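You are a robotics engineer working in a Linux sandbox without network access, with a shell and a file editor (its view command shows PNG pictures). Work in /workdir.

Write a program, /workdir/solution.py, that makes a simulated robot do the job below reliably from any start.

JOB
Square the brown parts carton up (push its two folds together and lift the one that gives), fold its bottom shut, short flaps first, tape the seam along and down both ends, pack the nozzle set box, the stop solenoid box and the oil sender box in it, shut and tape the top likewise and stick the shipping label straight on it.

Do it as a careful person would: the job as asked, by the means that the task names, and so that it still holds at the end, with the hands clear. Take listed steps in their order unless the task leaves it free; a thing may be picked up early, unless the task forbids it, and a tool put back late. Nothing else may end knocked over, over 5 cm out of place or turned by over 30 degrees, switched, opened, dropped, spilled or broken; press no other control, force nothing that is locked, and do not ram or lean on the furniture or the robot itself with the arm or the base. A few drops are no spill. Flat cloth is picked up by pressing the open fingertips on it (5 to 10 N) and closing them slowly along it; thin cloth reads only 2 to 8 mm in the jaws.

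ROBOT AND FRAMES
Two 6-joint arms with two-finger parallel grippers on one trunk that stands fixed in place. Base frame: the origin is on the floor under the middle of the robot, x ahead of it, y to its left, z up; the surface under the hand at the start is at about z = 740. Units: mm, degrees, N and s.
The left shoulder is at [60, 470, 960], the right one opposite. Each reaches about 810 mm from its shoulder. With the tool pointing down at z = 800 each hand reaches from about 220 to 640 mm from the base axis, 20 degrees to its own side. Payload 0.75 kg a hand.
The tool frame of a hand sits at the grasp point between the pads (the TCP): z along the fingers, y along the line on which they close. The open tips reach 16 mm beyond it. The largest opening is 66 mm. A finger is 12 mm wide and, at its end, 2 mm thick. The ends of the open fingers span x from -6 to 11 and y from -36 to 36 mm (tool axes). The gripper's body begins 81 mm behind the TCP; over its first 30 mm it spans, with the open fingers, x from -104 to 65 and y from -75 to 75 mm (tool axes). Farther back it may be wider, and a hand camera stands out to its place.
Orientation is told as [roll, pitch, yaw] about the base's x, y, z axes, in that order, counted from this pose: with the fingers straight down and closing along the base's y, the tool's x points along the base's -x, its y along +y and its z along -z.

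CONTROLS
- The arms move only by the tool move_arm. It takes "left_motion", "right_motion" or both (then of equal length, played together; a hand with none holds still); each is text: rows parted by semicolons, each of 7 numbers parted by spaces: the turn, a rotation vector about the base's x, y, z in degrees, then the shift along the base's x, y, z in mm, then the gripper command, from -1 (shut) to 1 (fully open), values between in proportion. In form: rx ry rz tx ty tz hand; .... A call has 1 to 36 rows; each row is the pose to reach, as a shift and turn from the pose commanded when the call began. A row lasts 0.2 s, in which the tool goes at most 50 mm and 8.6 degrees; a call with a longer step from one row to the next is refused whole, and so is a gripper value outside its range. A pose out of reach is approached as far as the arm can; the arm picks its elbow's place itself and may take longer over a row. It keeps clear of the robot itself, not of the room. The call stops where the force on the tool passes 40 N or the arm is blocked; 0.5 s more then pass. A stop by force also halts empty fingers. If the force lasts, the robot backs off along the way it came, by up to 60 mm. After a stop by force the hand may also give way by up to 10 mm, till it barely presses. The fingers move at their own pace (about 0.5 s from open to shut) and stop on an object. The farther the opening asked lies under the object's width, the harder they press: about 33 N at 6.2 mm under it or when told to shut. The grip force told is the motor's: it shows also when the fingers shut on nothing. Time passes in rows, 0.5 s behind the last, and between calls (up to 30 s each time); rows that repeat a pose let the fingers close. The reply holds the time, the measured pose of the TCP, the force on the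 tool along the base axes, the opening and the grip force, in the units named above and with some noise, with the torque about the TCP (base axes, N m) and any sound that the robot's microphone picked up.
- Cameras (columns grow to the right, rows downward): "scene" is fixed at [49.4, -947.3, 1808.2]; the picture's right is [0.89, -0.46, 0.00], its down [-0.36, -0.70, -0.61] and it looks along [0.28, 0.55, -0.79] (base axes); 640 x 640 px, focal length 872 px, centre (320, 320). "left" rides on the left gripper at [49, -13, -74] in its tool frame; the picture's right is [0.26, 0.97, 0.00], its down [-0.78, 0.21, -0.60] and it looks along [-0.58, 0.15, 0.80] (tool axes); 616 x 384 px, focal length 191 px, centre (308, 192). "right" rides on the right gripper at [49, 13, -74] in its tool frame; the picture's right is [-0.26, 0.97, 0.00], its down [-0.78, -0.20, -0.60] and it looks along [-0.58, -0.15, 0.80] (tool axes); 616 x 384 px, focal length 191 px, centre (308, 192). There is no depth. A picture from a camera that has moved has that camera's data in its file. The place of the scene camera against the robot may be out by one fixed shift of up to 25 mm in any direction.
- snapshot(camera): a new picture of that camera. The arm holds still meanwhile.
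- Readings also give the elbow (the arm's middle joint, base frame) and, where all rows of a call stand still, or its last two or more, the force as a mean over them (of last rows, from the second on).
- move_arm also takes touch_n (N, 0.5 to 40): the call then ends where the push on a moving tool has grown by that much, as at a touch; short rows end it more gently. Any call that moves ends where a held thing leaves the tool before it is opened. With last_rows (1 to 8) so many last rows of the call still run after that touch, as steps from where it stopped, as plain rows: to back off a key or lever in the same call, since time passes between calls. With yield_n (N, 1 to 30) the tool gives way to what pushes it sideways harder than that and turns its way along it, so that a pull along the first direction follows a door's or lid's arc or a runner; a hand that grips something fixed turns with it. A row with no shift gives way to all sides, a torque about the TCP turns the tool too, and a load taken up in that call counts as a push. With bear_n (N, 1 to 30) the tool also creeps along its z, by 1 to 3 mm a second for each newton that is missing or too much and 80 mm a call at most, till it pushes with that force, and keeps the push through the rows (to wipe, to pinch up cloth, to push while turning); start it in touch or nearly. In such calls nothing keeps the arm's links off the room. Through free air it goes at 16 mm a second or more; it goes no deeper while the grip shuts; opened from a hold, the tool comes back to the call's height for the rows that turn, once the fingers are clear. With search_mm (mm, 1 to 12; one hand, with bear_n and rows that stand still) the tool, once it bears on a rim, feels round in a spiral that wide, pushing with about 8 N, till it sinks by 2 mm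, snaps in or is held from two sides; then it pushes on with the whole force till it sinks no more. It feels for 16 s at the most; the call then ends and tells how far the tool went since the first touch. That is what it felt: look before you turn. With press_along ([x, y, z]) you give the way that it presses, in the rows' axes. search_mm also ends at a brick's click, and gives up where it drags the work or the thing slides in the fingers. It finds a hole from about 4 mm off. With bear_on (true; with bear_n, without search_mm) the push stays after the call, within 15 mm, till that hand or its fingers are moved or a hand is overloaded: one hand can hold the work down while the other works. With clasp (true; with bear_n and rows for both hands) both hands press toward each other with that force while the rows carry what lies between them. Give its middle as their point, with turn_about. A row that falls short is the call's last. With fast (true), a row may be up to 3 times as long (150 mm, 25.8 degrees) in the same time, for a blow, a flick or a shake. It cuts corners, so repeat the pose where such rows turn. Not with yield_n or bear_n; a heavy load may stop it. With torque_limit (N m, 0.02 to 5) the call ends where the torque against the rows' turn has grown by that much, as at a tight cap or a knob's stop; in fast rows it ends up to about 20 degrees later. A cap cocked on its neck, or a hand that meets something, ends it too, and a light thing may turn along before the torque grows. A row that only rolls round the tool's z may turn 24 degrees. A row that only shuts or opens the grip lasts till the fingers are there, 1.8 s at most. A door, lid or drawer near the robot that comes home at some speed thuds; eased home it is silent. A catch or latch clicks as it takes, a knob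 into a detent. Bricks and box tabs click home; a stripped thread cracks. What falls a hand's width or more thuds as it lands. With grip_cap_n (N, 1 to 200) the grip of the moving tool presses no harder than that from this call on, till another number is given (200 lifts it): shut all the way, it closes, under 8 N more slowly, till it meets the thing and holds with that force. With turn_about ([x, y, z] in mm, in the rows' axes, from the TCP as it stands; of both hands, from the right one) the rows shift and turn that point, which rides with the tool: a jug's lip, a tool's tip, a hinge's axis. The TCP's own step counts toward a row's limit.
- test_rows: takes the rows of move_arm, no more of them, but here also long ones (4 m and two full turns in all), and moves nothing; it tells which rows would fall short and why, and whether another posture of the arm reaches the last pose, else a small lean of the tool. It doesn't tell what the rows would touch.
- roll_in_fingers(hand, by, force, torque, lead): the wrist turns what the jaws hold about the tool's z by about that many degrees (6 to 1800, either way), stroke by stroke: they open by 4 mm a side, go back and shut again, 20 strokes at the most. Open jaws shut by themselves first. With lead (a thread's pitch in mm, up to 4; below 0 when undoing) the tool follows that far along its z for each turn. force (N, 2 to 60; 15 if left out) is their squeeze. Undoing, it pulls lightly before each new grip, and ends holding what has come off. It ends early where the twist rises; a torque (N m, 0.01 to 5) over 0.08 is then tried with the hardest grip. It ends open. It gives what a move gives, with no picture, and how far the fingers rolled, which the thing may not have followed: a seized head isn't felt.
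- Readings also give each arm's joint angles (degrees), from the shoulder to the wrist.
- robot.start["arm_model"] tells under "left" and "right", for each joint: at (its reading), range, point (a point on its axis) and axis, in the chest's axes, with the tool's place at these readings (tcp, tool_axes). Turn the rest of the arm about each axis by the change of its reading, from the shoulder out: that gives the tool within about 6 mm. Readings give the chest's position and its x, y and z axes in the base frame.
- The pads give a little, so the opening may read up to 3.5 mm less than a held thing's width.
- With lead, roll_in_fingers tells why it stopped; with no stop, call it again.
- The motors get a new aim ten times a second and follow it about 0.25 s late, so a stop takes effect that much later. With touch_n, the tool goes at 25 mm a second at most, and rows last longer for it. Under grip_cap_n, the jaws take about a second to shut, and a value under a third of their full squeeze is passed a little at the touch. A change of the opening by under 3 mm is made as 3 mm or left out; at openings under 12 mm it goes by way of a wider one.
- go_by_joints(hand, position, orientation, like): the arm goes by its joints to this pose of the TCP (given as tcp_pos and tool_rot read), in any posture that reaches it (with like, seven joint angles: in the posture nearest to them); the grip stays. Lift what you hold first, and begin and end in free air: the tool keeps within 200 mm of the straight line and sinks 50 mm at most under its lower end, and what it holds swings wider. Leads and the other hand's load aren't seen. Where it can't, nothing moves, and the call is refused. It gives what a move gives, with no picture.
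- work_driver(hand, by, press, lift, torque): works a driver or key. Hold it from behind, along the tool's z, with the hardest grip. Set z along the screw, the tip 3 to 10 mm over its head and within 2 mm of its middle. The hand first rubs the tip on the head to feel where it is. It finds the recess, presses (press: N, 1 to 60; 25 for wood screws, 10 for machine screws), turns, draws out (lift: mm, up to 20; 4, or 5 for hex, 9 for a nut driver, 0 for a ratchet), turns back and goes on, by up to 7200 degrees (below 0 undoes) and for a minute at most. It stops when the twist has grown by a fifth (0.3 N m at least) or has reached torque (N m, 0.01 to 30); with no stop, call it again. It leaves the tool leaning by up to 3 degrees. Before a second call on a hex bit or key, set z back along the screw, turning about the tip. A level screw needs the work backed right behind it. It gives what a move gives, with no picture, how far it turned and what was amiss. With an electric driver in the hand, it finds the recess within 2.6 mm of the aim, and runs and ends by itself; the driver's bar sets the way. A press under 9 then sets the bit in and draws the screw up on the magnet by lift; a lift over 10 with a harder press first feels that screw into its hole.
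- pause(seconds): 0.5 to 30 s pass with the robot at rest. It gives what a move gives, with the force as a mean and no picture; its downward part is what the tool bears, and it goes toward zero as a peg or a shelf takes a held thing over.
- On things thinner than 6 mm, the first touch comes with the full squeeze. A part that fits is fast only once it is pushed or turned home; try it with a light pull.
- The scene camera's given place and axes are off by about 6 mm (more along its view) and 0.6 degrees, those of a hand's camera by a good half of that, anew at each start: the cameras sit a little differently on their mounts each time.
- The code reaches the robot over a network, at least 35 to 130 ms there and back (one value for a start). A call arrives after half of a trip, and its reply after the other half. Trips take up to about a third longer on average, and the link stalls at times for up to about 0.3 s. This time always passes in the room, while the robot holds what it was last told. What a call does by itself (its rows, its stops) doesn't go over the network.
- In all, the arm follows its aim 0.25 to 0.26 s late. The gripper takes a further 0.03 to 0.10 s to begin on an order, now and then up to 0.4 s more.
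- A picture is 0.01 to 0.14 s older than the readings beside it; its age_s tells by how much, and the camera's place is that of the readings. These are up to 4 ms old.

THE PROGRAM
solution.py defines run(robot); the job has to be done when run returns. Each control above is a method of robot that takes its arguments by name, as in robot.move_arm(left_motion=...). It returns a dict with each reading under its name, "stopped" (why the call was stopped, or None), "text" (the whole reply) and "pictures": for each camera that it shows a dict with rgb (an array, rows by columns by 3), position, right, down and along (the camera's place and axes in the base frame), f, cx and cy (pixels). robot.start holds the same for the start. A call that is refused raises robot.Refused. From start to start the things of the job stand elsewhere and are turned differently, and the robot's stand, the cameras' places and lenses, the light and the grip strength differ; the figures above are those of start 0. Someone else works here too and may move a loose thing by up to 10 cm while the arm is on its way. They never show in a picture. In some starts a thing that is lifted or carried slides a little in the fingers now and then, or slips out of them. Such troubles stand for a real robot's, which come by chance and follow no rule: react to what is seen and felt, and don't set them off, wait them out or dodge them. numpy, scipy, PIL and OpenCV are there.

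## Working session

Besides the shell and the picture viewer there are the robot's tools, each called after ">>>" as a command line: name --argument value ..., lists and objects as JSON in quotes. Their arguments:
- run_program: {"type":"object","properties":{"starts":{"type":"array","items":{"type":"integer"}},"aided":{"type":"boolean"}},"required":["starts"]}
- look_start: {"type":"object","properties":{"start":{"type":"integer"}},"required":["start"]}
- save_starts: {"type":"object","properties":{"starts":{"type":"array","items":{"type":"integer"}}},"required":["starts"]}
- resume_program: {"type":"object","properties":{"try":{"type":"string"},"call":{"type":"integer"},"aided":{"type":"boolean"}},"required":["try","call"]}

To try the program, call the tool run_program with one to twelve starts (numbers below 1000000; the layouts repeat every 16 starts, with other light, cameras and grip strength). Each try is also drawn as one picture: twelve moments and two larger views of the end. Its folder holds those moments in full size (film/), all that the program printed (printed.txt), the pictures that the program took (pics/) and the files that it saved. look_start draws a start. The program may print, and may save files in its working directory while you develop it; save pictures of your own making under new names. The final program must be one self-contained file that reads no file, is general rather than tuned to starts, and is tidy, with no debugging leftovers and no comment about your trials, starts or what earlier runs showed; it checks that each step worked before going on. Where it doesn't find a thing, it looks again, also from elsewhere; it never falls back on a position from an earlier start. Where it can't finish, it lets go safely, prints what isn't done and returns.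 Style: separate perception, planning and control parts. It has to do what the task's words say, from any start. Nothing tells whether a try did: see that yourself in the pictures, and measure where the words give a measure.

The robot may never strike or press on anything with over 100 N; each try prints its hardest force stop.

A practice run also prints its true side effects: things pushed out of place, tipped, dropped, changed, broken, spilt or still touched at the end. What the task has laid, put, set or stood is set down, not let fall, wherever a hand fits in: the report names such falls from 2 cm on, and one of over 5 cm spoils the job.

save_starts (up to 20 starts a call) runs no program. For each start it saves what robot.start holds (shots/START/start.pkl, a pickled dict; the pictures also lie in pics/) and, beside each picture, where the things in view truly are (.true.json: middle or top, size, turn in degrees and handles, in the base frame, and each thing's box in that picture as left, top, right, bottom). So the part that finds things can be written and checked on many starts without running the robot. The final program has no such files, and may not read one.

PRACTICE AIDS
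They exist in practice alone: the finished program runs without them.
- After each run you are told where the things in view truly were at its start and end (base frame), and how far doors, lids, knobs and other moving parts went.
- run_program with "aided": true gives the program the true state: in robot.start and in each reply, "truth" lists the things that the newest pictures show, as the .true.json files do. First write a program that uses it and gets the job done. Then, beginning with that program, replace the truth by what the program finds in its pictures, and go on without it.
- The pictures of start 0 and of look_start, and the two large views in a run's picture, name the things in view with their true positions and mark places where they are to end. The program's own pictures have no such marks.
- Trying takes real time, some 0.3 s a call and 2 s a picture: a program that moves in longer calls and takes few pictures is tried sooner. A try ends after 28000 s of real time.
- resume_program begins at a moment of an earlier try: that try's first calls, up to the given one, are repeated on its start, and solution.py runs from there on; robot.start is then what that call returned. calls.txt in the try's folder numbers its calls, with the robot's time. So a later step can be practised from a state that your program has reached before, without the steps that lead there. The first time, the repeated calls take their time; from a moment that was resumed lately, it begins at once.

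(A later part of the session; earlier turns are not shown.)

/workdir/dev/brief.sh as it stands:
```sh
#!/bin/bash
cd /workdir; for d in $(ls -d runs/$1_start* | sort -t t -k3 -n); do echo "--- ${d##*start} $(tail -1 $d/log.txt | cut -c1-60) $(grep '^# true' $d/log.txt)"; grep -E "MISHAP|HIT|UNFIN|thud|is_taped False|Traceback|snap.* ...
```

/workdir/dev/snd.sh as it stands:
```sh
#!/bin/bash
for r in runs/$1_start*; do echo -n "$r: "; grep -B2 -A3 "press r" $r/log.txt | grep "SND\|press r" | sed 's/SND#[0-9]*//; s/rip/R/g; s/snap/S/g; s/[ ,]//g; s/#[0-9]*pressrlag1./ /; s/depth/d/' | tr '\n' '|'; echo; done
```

>>> run_program --starts '[128,129,139,140,141,138]' --aided true

```text
start 128: the program ran to its end; ended at 907 s after 552 calls; force stops 0; side effects: none; picture: runs/160_start128/film.png
truly, at the start (base frame, mm): brown parts carton middle [366.0, -256.0, 742.0], turned -79.0 degrees; nozzle set box middle [282.0, 13.0, 756.0], turned -82.0 degrees; brown parts carton inside top [322.0, -265.0, 813.0], turned -79.0 degrees; stop solenoid box middle [376.0, 9.0, 762.0], turned -95.0 degrees; oil sender box middle [370.0, 155.0, 760.0], turned -25.0 degrees; shipping label middle [541.0, 13.0, 815.0], turned -116.0 degrees; brown parts carton back wall middle [392.0, -394.0, 751.0], turned to 178.0 degrees (shut 90.0, open 0.0); brown parts carton back bottom flap middle [307.0, -410.0, 751.0], turned to 0.0 degrees (shut 90.0, open 0.0); brown parts carton right wall middle [397.0, -424.0, 744.0], turned to 2.0 degrees (shut 90.0, open 0.0); label feeder middle [571.0, -1.0, 777.0], turned -116.0 degrees; brown parts carton right bottom flap middle [316.0, -439.0, 744.0], turned to -0.0 degrees (shut 90.0, open 0.0); brown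 parts carton back top flap middle [477.0, -378.0, 751.0], turned to 0.0 degrees (shut 90.0, open 0.0); brown parts carton right top flap middle [478.0, -408.0, 744.0], turned to -0.0 degrees (shut 90.0, open 0.0); blue tape gun middle [451.0, -584.0, 769.0], turned -2.0 degrees; brown parts carton front bottom flap middle [281.0, -272.0, 742.0], turned to 0.0 degrees (shut 90.0, open 0.0); brown parts carton left wall middle [360.0, -227.0, 748.0], turned to 2.0 degrees (shut 90.0, open 0.0)
truly, at the end (base frame, mm): brown parts carton middle [381.0, -13.0, 792.0], turned -21.0 degrees; shipping label middle [541.0, 13.0, 815.0], turned -116.0 degrees; blue tape gun middle [551.0, -349.0, 801.0], turned 151.0 degrees; brown parts carton front top flap middle [372.0, -36.0, 869.0], turned to 44.4 degrees (shut 90.0, open 0.0); brown parts carton back top flap middle [343.0, -127.0, 870.0], turned to 41.4 degrees (shut 90.0, open 0.0); brown parts carton left top flap middle [297.0, -55.0, 840.0], turned to 88.4 degrees (shut 90.0, open 0.0); brown parts carton back wall middle [335.0, -149.0, 792.0], turned to 92.7 degrees (shut 90.0, open 0.0); brown parts carton right top flap middle [419.0, -107.0, 840.0], turned to 88.4 degrees (shut 90.0, open 0.0); brown parts carton left wall middle [263.0, -44.0, 792.0], turned to 87.3 degrees (shut 90.0, open 0.0); label feeder middle [571.0, -1.0, 777.0], turned -116.0 degrees; brown parts carton right wall middle [453.0, -118.0, 792.0], turned to 87.3 degrees (shut 90.0, open 0.0)
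truly, parts that move: brown parts carton back wall turns from 90 (shut) to 0 (open) degrees: 178 at the start, 45 to 178 on the way, 92.7 at the end; brown parts carton back bottom flap turns from 90 (shut) to 0 (open) degrees: 0 at the start, 0 to 90.5 on the way, 89.5 at the end; brown parts carton right wall turns from 90 (shut) to 0 (open) degrees: 2 at the start, 2 to 135 on the way, 87.3 at the end; brown parts carton right bottom flap turns from 90 (shut) to 0 (open) degrees: -0 at the start, -0 to 172 on the way, 89.7 at the end; brown parts carton back top flap turns from 90 (shut) to 0 (open) degrees: 0 at the start, -116.5 to 90.3 on the way, 41.4 at the end; brown parts carton right top flap turns from 90 (shut) to 0 (open) degrees: -0 at the start, -0 to 130.2 on the way, 88.4 at the end; brown parts carton front bottom flap turns from 90 (shut) to 0 (open) degrees: 0 at the start, 0 to 90.5 on the way, 90 at the end; brown parts carton left wall turns from 90 (shut) to 0 (open) degrees: 2 at the start, 2 to 135 on the way, 87.3 at the end

start 129: the program ran to its end; ended at 1473 s after 878 calls; force stops 0; side effects: none; picture: runs/160_start129/film.png
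truly, at the start (base frame, mm): brown parts carton middle [470.0, -94.0, 742.0], turned -68.0 degrees; nozzle set box middle [361.0, 281.0, 756.0], turned -170.0 degrees; brown parts carton inside top [429.0, -111.0, 813.0], turned -68.0 degrees; stop solenoid box middle [346.0, 111.0, 762.0], turned -40.0 degrees; oil sender box middle [544.0, 86.0, 760.0], turned -159.0 degrees; shipping label middle [516.0, 198.0, 815.0], turned -91.0 degrees; brown parts carton left bottom flap middle [382.0, -97.0, 748.0], turned to 0.0 degrees (shut 90.0, open 0.0); brown parts carton front bottom flap middle [390.0, -127.0, 742.0], turned to 0.0 degrees (shut 90.0, open 0.0); brown parts carton left wall middle [459.0, -66.0, 748.0], turned to 2.0 degrees (shut 90.0, open 0.0); brown parts carton back bottom flap middle [443.0, -256.0, 751.0], turned to 0.0 degrees (shut 90.0, open 0.0); label feeder middle [549.0, 198.0, 777.0], turned -91.0 degrees; brown parts carton left top flap middle [535.0, -35.0, 748.0], turned to 0.0 degrees (shut 90.0, open 0.0); brown parts carton back wall middle [523.0, -223.0, 751.0], turned to 178.0 degrees (shut 90.0, open 0.0); brown parts carton front top flap middle [550.0, -61.0, 742.0], turned to 0.0 degrees (shut 90.0, open 0.0); brown parts carton back top flap middle [603.0, -190.0, 751.0], turned to 0.0 degrees (shut 90.0, open 0.0)
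truly, at the end (base frame, mm): brown parts carton middle [369.0, 10.0, 792.0], turned -19.0 degrees; shipping label middle [357.0, -24.0, 845.0], turned -109.0 degrees; brown parts carton back top flap middle [339.0, -94.0, 843.0], turned to 90.0 degrees (shut 90.0, open 0.0); brown parts carton back wall middle [327.0, -127.0, 792.0], turned to 92.7 degrees (shut 90.0, open 0.0); blue tape gun middle [502.0, -511.0, 769.0], turned -17.0 degrees; label feeder middle [549.0, 198.0, 777.0], turned -91.0 degrees; brown parts carton right top flap middle [410.0, -82.0, 839.0], turned to 90.0 degrees (shut 90.0, open 0.0); brown parts carton front top flap middle [357.0, -23.0, 843.0], turned to 90.3 degrees (shut 90.0, open 0.0); brown parts carton left top flap middle [286.0, -35.0, 839.0], turned to 90.0 degrees (shut 90.0, open 0.0); brown parts carton right wall middle [444.0, -93.0, 792.0], turned to 87.3 degrees (shut 90.0, open 0.0); brown parts carton left wall middle [252.0, -25.0, 792.0], turned to 87.3 degrees (shut 90.0, open 0.0)
truly, parts that move: brown parts carton left bottom flap turns from 90 (shut) to 0 (open) degrees: 0 at the start, 0 to 172 on the way, 89.8 at the end; brown parts carton front bottom flap turns from 90 (shut) to 0 (open) degrees: 0 at the start, -1.1 to 90.5 on the way, 90.1 at the end; brown parts carton left wall turns from 90 (shut) to 0 (open) degrees: 2 at the start, 2 to 135 on the way, 87.3 at the end; brown parts carton back bottom flap turns from 90 (shut) to 0 (open) degrees: 0 at the start, -1.5 to 90.5 on the way, 90.1 at the end; brown parts carton left top flap turns from 90 (shut) to 0 (open) degrees: 0 at the start, 0 to 130.5 on the way, 90 at the end; brown parts carton back wall turns from 90 (shut) to 0 (open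) degrees: 178 at the start, 45 to 178 on the way, 92.7 at the end; brown parts carton front top flap turns from 90 (shut) to 0 (open) degrees: 0 at the start, -117.3 to 90.5 on the way, 90.3 at the end; brown parts carton back top flap turns from 90 (shut) to 0 (open) degrees: 0 at the start, -113.4 to 90.3 on the way, 90 at the end

start 139: the program ran to its end; ended at 923 s after 578 calls; force stops 0; side effects: none; picture: runs/160_start139/film.png
truly, at the start (base frame, mm): brown parts carton middle [395.0, -170.0, 742.0], turned -96.0 degrees; nozzle set box middle [367.0, 68.0, 756.0], turned 111.0 degrees; brown parts carton inside top [350.0, -165.0, 813.0], turned -96.0 degrees; stop solenoid box middle [570.0, -69.0, 762.0], turned -94.0 degrees; oil sender box middle [401.0, 187.0, 760.0], turned -180.0 degrees; shipping label middle [493.0, 116.0, 815.0], turned -82.0 degrees; brown parts carton left bottom flap middle [316.0, -132.0, 748.0], turned to 0.0 degrees (shut 90.0, open 0.0); brown parts carton front bottom flap middle [309.0, -161.0, 742.0], turned to 0.0 degrees (shut 90.0, open 0.0); brown parts carton left wall middle [398.0, -140.0, 748.0], turned to 2.0 degrees (shut 90.0, open 0.0); brown parts carton back bottom flap middle [294.0, -300.0, 751.0], turned to 0.0 degrees (shut 90.0, open 0.0); brown parts carton back wall middle [380.0, -309.0, 751.0], turned to 178.0 degrees (shut 90.0, open 0.0); brown parts carton left top flap middle [480.0, -149.0, 748.0], turned to 0.0 degrees (shut 90.0, open 0.0); brown parts carton front top flap middle [481.0, -179.0, 742.0], turned to 0.0 degrees (shut 90.0, open 0.0); label feeder middle [526.0, 120.0, 777.0], turned -82.0 degrees; brown parts carton back top flap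 middle [466.0, -318.0, 751.0], turned to 0.0 degrees (shut 90.0, open 0.0)
truly, at the end (base frame, mm): brown parts carton middle [386.0, -2.0, 792.0], turned -20.0 degrees; shipping label middle [377.0, -34.0, 845.0], turned -110.0 degrees; brown parts carton back top flap middle [351.0, -104.0, 843.0], turned to 90.0 degrees (shut 90.0, open 0.0); brown parts carton back wall middle [339.0, -138.0, 792.0], turned to 90.8 degrees (shut 90.0, open 0.0); blue tape gun middle [426.0, -616.0, 769.0], turned -2.0 degrees; brown parts carton right top flap middle [424.0, -93.0, 839.0], turned to 90.0 degrees (shut 90.0, open 0.0); label feeder middle [526.0, 120.0, 777.0], turned -82.0 degrees; brown parts carton left top flap middle [300.0, -47.0, 839.0], turned to 90.0 degrees (shut 90.0, open 0.0); brown parts carton right wall middle [458.0, -104.0, 792.0], turned to 89.2 degrees (shut 90.0, open 0.0); brown parts carton front top flap middle [374.0, -35.0, 843.0], turned to 90.3 degrees (shut 90.0, open 0.0); brown parts carton left wall middle [267.0, -35.0, 792.0], turned to 89.2 degrees (shut 90.0, open 0.0)
truly, parts that move: brown parts carton left bottom flap turns from 90 (shut) to 0 (open) degrees: 0 at the start, 0 to 172 on the way, 89.9 at the end; brown parts carton front bottom flap turns from 90 (shut) to 0 (open) degrees: 0 at the start, -1.4 to 90.7 on the way, 90 at the end; brown parts carton left wall turns from 90 (shut) to 0 (open) degrees: 2 at the start, 2 to 135 on the way, 89.2 at the end; brown parts carton back bottom flap turns from 90 (shut) to 0 (open) degrees: 0 at the start, -1.5 to 90.7 on the way, 90.1 at the end; brown parts carton back wall turns from 90 (shut) to 0 (open) degrees: 178 at the start, 45 to 178 on the way, 90.8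 at the end; brown parts carton left top flap turns from 90 (shut) to 0 (open) degrees: 0 at the start, 0 to 130.9 on the way, 90 at the end; brown parts carton front top flap turns from 90 (shut) to 0 (open) degrees: 0 at the start, -111.5 to 90.4 on the way, 90.3 at the end; brown parts carton back top flap turns from 90 (shut) to 0 (open) degrees: 0 at the start, -114.4 to 90.4 on the way, 90 at the end

start 140: the program ran to its end; ended at 957 s after 564 calls; force stops 0; side effects: none; picture: runs/160_start140/film.png
truly, at the start (base frame, mm): brown parts carton middle [381.0, -182.0, 742.0], turned -68.0 degrees; nozzle set box middle [333.0, 160.0, 756.0], turned 102.0 degrees; brown parts carton inside top [339.0, -199.0, 813.0], turned -68.0 degrees; stop solenoid box middle [358.0, 10.0, 762.0], turned -140.0 degrees; oil sender box middle [544.0, -42.0, 760.0], turned 93.0 degrees; shipping label middle [458.0, 110.0, 815.0], turned -100.0 degrees; brown parts carton back wall middle [433.0, -311.0, 751.0], turned to 178.0 degrees (shut 90.0, open 0.0); brown parts carton left wall middle [369.0, -154.0, 748.0], turned to 2.0 degrees (shut 90.0, open 0.0); brown parts carton back bottom flap middle [353.0, -344.0, 751.0], turned to 0.0 degrees (shut 90.0, open 0.0); brown parts carton left bottom flap middle [293.0, -185.0, 748.0], turned to 0.0 degrees (shut 90.0, open 0.0); brown parts carton front bottom flap middle [301.0, -214.0, 742.0], turned to 0.0 degrees (shut 90.0, open 0.0); brown parts carton right wall middle [445.0, -340.0, 744.0], turned to 2.0 degrees (shut 90.0, open 0.0); brown parts carton back top flap middle [513.0, -279.0, 751.0], turned to 0.0 degrees (shut 90.0, open 0.0); brown parts carton left top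 flap middle [446.0, -123.0, 748.0], turned to 0.0 degrees (shut 90.0, open 0.0); brown parts carton right bottom flap middle [368.0, -370.0, 744.0], turned to -0.0 degrees (shut 90.0, open 0.0); brown parts carton front top flap middle [461.0, -149.0, 742.0], turned to 0.0 degrees (shut 90.0, open 0.0)
truly, at the end (base frame, mm): brown parts carton middle [377.0, 3.0, 792.0], turned -19.0 degrees; shipping label middle [371.0, -34.0, 845.0], turned -109.0 degrees; blue tape gun middle [459.0, -520.0, 769.0], turned 30.0 degrees; brown parts carton back top flap middle [348.0, -101.0, 843.0], turned to 89.9 degrees (shut 90.0, open 0.0); brown parts carton back wall middle [336.0, -135.0, 792.0], turned to 92.7 degrees (shut 90.0, open 0.0); brown parts carton right top flap middle [419.0, -89.0, 839.0], turned to 90.0 degrees (shut 90.0, open 0.0); label feeder middle [491.0, 105.0, 777.0], turned -100.0 degrees; brown parts carton right wall middle [453.0, -99.0, 792.0], turned to 87.3 degrees (shut 90.0, open 0.0); brown parts carton front top flap middle [366.0, -31.0, 843.0], turned to 90.3 degrees (shut 90.0, open 0.0)
truly, parts that move: brown parts carton back wall turns from 90 (shut) to 0 (open) degrees: 178 at the start, 45 to 178 on the way, 92.7 at the end; brown parts carton left wall turns from 90 (shut) to 0 (open) degrees: 2 at the start, 2 to 135 on the way, 87.3 at the end; brown parts carton back bottom flap turns from 90 (shut) to 0 (open) degrees: 0 at the start, -1.5 to 90.4 on the way, 90 at the end; brown parts carton left bottom flap turns from 90 (shut) to 0 (open) degrees: 0 at the start, 0 to 172 on the way, 89.7 at the end; brown parts carton front bottom flap turns from 90 (shut) to 0 (open) degrees: 0 at the start, -1.5 to 90.5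 on the way, 90 at the end; brown parts carton right wall turns from 90 (shut) to 0 (open) degrees: 2 at the start, 2 to 135 on the way, 87.3 at the end; brown parts carton back top flap turns from 90 (shut) to 0 (open) degrees: 0 at the start, -116.2 to 90.3 on the way, 89.9 at the end; brown parts carton left top flap turns from 90 (shut) to 0 (open) degrees: 0 at the start, 0 to 130.6 on the way, 90 at the end

start 141: the program ran to its end; ended at 948 s after 554 calls; force stops 0; side effects: none; picture: runs/160_start141/film.png
truly, at the start (base frame, mm): nozzle set box middle [323.0, 403.0, 756.0], turned 137.0 degrees; brown parts carton inside top [322.0, -75.0, 813.0], turned -20.0 degrees; stop solenoid box middle [542.0, 162.0, 762.0], turned -83.0 degrees; oil sender box middle [401.0, 123.0, 760.0], turned 15.0 degrees; shipping label middle [382.0, 253.0, 815.0], turned -98.0 degrees; brown parts carton left bottom flap middle [281.0, -100.0, 748.0], turned to 0.0 degrees (shut 90.0, open 0.0); brown parts carton left wall middle [309.0, -22.0, 748.0], turned to 2.0 degrees (shut 90.0, open 0.0); brown parts carton front bottom flap middle [308.0, -114.0, 742.0], turned to 0.0 degrees (shut 90.0, open 0.0); label feeder middle [414.0, 249.0, 777.0], turned -98.0 degrees; brown parts carton back bottom flap middle [439.0, -162.0, 751.0], turned to 0.0 degrees (shut 90.0, open 0.0); brown parts carton back wall middle [469.0, -81.0, 751.0], turned to 178.0 degrees (shut 90.0, open 0.0); brown parts carton left top flap middle [338.0, 55.0, 748.0], turned to 0.0 degrees (shut 90.0, open 0.0); brown parts carton front top flap middle [367.0, 48.0, 742.0], turned to 0.0 degrees (shut 90.0, open 0.0); brown parts carton back top flap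 middle [499.0, 0.0, 751.0], turned to 0.0 degrees (shut 90.0, open 0.0); blue tape gun middle [431.0, -340.0, 769.0], turned -10.0 degrees
truly, at the end (base frame, mm): brown parts carton middle [385.0, -8.0, 792.0], turned -22.0 degrees; shipping label middle [371.0, -44.0, 845.0], turned -112.0 degrees; label feeder middle [414.0, 249.0, 777.0], turned -98.0 degrees; blue tape gun middle [435.0, -338.0, 769.0], turned -10.0 degrees; brown parts carton back top flap middle [348.0, -110.0, 843.0], turned to 90.0 degrees (shut 90.0, open 0.0); brown parts carton back wall middle [335.0, -143.0, 792.0], turned to 91.6 degrees (shut 90.0, open 0.0); brown parts carton right top flap middle [421.0, -101.0, 839.0], turned to 90.0 degrees (shut 90.0, open 0.0); brown parts carton left top flap middle [299.0, -51.0, 839.0], turned to 90.0 degrees (shut 90.0, open 0.0); brown parts carton right wall middle [455.0, -113.0, 792.0], turned to 88.4 degrees (shut 90.0, open 0.0); brown parts carton front top flap middle [372.0, -42.0, 843.0], turned to 90.3 degrees (shut 90.0, open 0.0)
truly, parts that move: brown parts carton left bottom flap turns from 90 (shut) to 0 (open) degrees: 0 at the start, 0 to 172 on the way, 89.7 at the end; brown parts carton left wall turns from 90 (shut) to 0 (open) degrees: 2 at the start, 2 to 135 on the way, 88.4 at the end; brown parts carton front bottom flap turns from 90 (shut) to 0 (open) degrees: 0 at the start, 0 to 90.6 on the way, 90.1 at the end; brown parts carton back bottom flap turns from 90 (shut) to 0 (open) degrees: 0 at the start, 0 to 90.5 on the way, 90 at the end; brown parts carton back wall turns from 90 (shut) to 0 (open) degrees: 178 at the start, 45 to 178 on the way, 91.6 at the end; brown parts carton left top flap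 turns from 90 (shut) to 0 (open) degrees: 0 at the start, 0 to 133.1 on the way, 90 at the end; brown parts carton front top flap turns from 90 (shut) to 0 (open) degrees: 0 at the start, -112.7 to 90.8 on the way, 90.3 at the end; brown parts carton back top flap turns from 90 (shut) to 0 (open) degrees: 0 at the start, -115.7 to 90.3 on the way, 90 at the end

start 138: the program ran to its end; ended at 916 s after 561 calls; force stops 0; side effects: none; picture: runs/160_start138/film.png
truly, at the start (base frame, mm): brown parts carton middle [415.0, -198.0, 742.0], turned -91.0 degrees; nozzle set box middle [314.0, 136.0, 756.0], turned -58.0 degrees; brown parts carton inside top [370.0, -197.0, 813.0], turned -91.0 degrees; stop solenoid box middle [366.0, 9.0, 762.0], turned 155.0 degrees; oil sender box middle [564.0, -2.0, 760.0], turned 101.0 degrees; shipping label middle [488.0, 113.0, 815.0], turned -56.0 degrees; brown parts carton back wall middle [412.0, -338.0, 751.0], turned to 178.0 degrees (shut 90.0, open 0.0); label feeder middle [516.0, 132.0, 777.0], turned -56.0 degrees; brown parts carton back top flap middle [498.0, -339.0, 751.0], turned to 0.0 degrees (shut 90.0, open 0.0); brown parts carton left wall middle [415.0, -168.0, 748.0], turned to 2.0 degrees (shut 90.0, open 0.0); brown parts carton front top flap middle [501.0, -199.0, 742.0], turned to 0.0 degrees (shut 90.0, open 0.0); brown parts carton back bottom flap middle [326.0, -336.0, 751.0], turned to 0.0 degrees (shut 90.0, open 0.0); brown parts carton left top flap middle [498.0, -169.0, 748.0], turned to 0.0 degrees (shut 90.0, open 0.0); brown parts carton front bottom flap middle [328.0, -196.0, 742.0], turned to 0.0 degrees (shut 90.0, open 0.0); brown parts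 carton left bottom flap middle [333.0, -166.0, 748.0], turned to 0.0 degrees (shut 90.0, open 0.0); blue tape gun middle [429.0, -536.0, 769.0], turned -2.0 degrees
truly, at the end (base frame, mm): brown parts carton middle [390.0, 7.0, 792.0], turned -24.0 degrees; shipping label middle [378.0, -25.0, 845.0], turned -113.0 degrees; blue tape gun middle [444.0, -534.0, 769.0], turned 2.0 degrees; brown parts carton back top flap middle [352.0, -94.0, 843.0], turned to 89.9 degrees (shut 90.0, open 0.0); brown parts carton back wall middle [338.0, -126.0, 792.0], turned to 92.6 degrees (shut 90.0, open 0.0); brown parts carton right top flap middle [424.0, -88.0, 839.0], turned to 90.0 degrees (shut 90.0, open 0.0); label feeder middle [516.0, 132.0, 777.0], turned -55.0 degrees; brown parts carton right wall middle [457.0, -101.0, 792.0], turned to 87.4 degrees (shut 90.0, open 0.0); brown parts carton front top flap middle [376.0, -25.0, 843.0], turned to 90.3 degrees (shut 90.0, open 0.0); brown parts carton left top flap middle [304.0, -31.0, 839.0], turned to 90.0 degrees (shut 90.0, open 0.0); brown parts carton left wall middle [271.0, -18.0, 792.0], turned to 87.4 degrees (shut 90.0, open 0.0)
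truly, parts that move: brown parts carton back wall turns from 90 (shut) to 0 (open) degrees: 178 at the start, 45 to 178 on the way, 92.6 at the end; brown parts carton back top flap turns from 90 (shut) to 0 (open) degrees: 0 at the start, -117.5 to 90.3 on the way, 89.9 at the end; brown parts carton left wall turns from 90 (shut) to 0 (open) degrees: 2 at the start, 2 to 135 on the way, 87.4 at the end; brown parts carton front top flap turns from 90 (shut) to 0 (open) degrees: 0 at the start, -111.6 to 90.7 on the way, 90.3 at the end; brown parts carton back bottom flap turns from 90 (shut) to 0 (open) degrees: 0 at the start, 0 to 90.5 on the way, 90 at the end; brown parts carton left top flap turns from 90 (shut) to 0 (open) degrees: 0 at the start, 0 to 133.5 on the way, 90 at the end; brown parts carton front bottom flap turns from 90 (shut) to 0 (open) degrees: 0 at the start, 0 to 90.4 on the way, 90 at the end; brown parts carton left bottom flap turns from 90 (shut) to 0 (open) degrees: 0 at the start, 0 to 172 on the way, 89.7 at the end
```

```bash
cd /workdir; dev/brief.sh 160; dev/snd.sh 160
```

```text
--- 128 UNFINISHED the tape gun is nowhere to be seen 
  STOP#477 stopped in row 10 (right hand): the held thing left the tool; the comm []
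  SND#477 thud
  MISHAP#477 the right hand doesn't hold what it should < carry_gun:1994 check_grip:1795
  MISHAP#477 the right hand doesn't hold what it should < put_gun_down:2412 check_grip:1795
UNFINISHED the tape gun is nowhere to be seen
--- 129 == ck17 @878 t=1472.6 END # true -7,37,0 y0 t0
  MISHAP#460 the left hand doesn't hold what it should < take_box:1931 check_grip:1795
  STOP#574 stopped in row 10 (right hand): the held thing left the tool; the comm []
  MISHAP#574 the right hand doesn't hold what it should < take_gun:2336 check_grip:1795
  MISHAP#574 the right hand doesn't hold what it should < lay_gun:2010 check_grip:1795
#694 is_taped False 
--- 138 == ck17 @561 t=916.0 END # true 0,37,0 y0 t0
--- 139 == ck17 @578 t=923.1 END # true 3,38,0 y-0 t0
  MISHAP#83 the carton has been moved < slide_flat_carton:2079 confirm:1878
  MISHAP#333 the left hand doesn't hold what it should < take_box:1931 check_grip:1795
--- 140 == ck17 @564 t=956.9 END # true -2,38,0 y-0 t0
  STOP#395 stopped in row 12 (right hand): the held thing left the tool; the comm []
--- 141 == ck17 @554 t=947.7 END # true 1,26,0 y-1 t0
runs/160_start128: R|R| d19F10|R|S|SR|R| d12F9|thud|
runs/160_start129: R|R| d20F10|RS|R|R| d23F8|R|S|R|R| d23F9|R|S|S| d10F12|R|R| d21F10|R|S|
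runs/160_start138: R|R| d17F9|S|R|R| d13F8|R|S|
runs/160_start139: R|R| d16F9|RS|RR|R| d10F10|R|S|
runs/160_start140: R|R| d17F9|R|S|R|R| d14F9|RS|
runs/160_start141: R|R| d13F11|R|S|R|R| d17F10|R|S|
```

```bash
cd /workdir && sed -n '/== ck14/,$p' runs/160_start128/log.txt | cut -c1-150 | head -40; echo; sed -n '/== ck14/,/== ck15/p' runs/160_start129/log.txt | grep -v "glance\|IKW" | cut -c1-110
```

```text
== ck14 @423 t=710.3 tape_seam
#427 locate tape 463,-586,-2 err 4,0,1
#431 glance tape right 463,-585,-3 err 4,1,-0
#446 find_held_gun -0,2,2,0,1,-0 
#450 press l lag14 depth14 F18
  SND#453 rip
#460 press l lag14 depth14 F15
  SND#461 snap, rip
  SND#462 rip
#467 press r lag10 depth12 F9
  STOP#477 stopped in row 10 (right hand): the held thing left the tool; the comm []
  SND#477 thud
  MISHAP#477 the right hand doesn't hold what it should < carry_gun:1994 check_grip:1795
  MISHAP#477 the right hand doesn't hold what it should < put_gun_down:2412 check_grip:1795
UNFINISHED the tape gun is nowhere to be seen

== ck14 @558 t=960.1 tape_seam
#562 locate tape 532,-514,344 err 2,-4,1
  STOP#574 stopped in row 10 (right hand): the held thing left the tool; the comm []
  MISHAP#574 the right hand doesn't hold what it should < take_gun:2336 check_grip:1795
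  MISHAP#574 the right hand doesn't hold what it should < lay_gun:2010 check_grip:1795
#582 locate tape 489,-535,2,1 err 1,-4,1
#608 locate tape 538,-508,345,1 err 3,-4,1
#612 sees_standing 357,-68,-20,83,83,44,41 true 354,-64,-17 b37 f43 l88 r88 w87
#616 locate tape 538,-508,344 err 3,-4,0
#638 find_held_gun 1,3,3,-1,3,-1 
#642 press l lag14 depth14 F18
  SND#644 rip, rip
#651 press l lag14 depth14 F18
  SND#655 snap
#657 press r lag10 depth10 F12
#679 locate tape 551,-507,344,1 err 2,-4,0
#683 sees_standing 360,-46,-29,80,79,76,94 true 358,-43,-27 b37 f43 l88 r88 w87
#694 is_taped False 
  DIP l 90,10,101,-38,62,87 > 38,36,61,35,80,94 957/926/961 hold_at_place
#706 sees_standing 351,-63,-20,75,82,66,96 true 348,-58,-17 b37 f43 l88 r88 w87
#710 locate tape 551,-507,345 err 2,-4,1
#732 find_held_gun -2,3,3,-1,1,-1 
#736 press l lag14 depth14 F19
  SND#738 rip, rip
  SND#739 rip, rip, rip
  SND#740 rip
#743 press l lag14 depth14 F16
  SND#747 rip, rip, rip, rip
  SND#748 rip
  SND#750 rip
#751 press r lag10 depth21 F10
  SND#752 rip
  SND#753 snap
  STOP#759 None ["right hand out of reach, approached as far as the arm can: row 3 (row 3: the arm can't take 
#773 locate tape 560,-504,345,1 err 2,-4,1
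#777 sees_standing 351,-61,-20,84,120,89,121 true 348,-59,-17 b90 f90 l90 r90 w87
#788 is_taped True 
== ck15 @788 t=1360.0 stick_label
```

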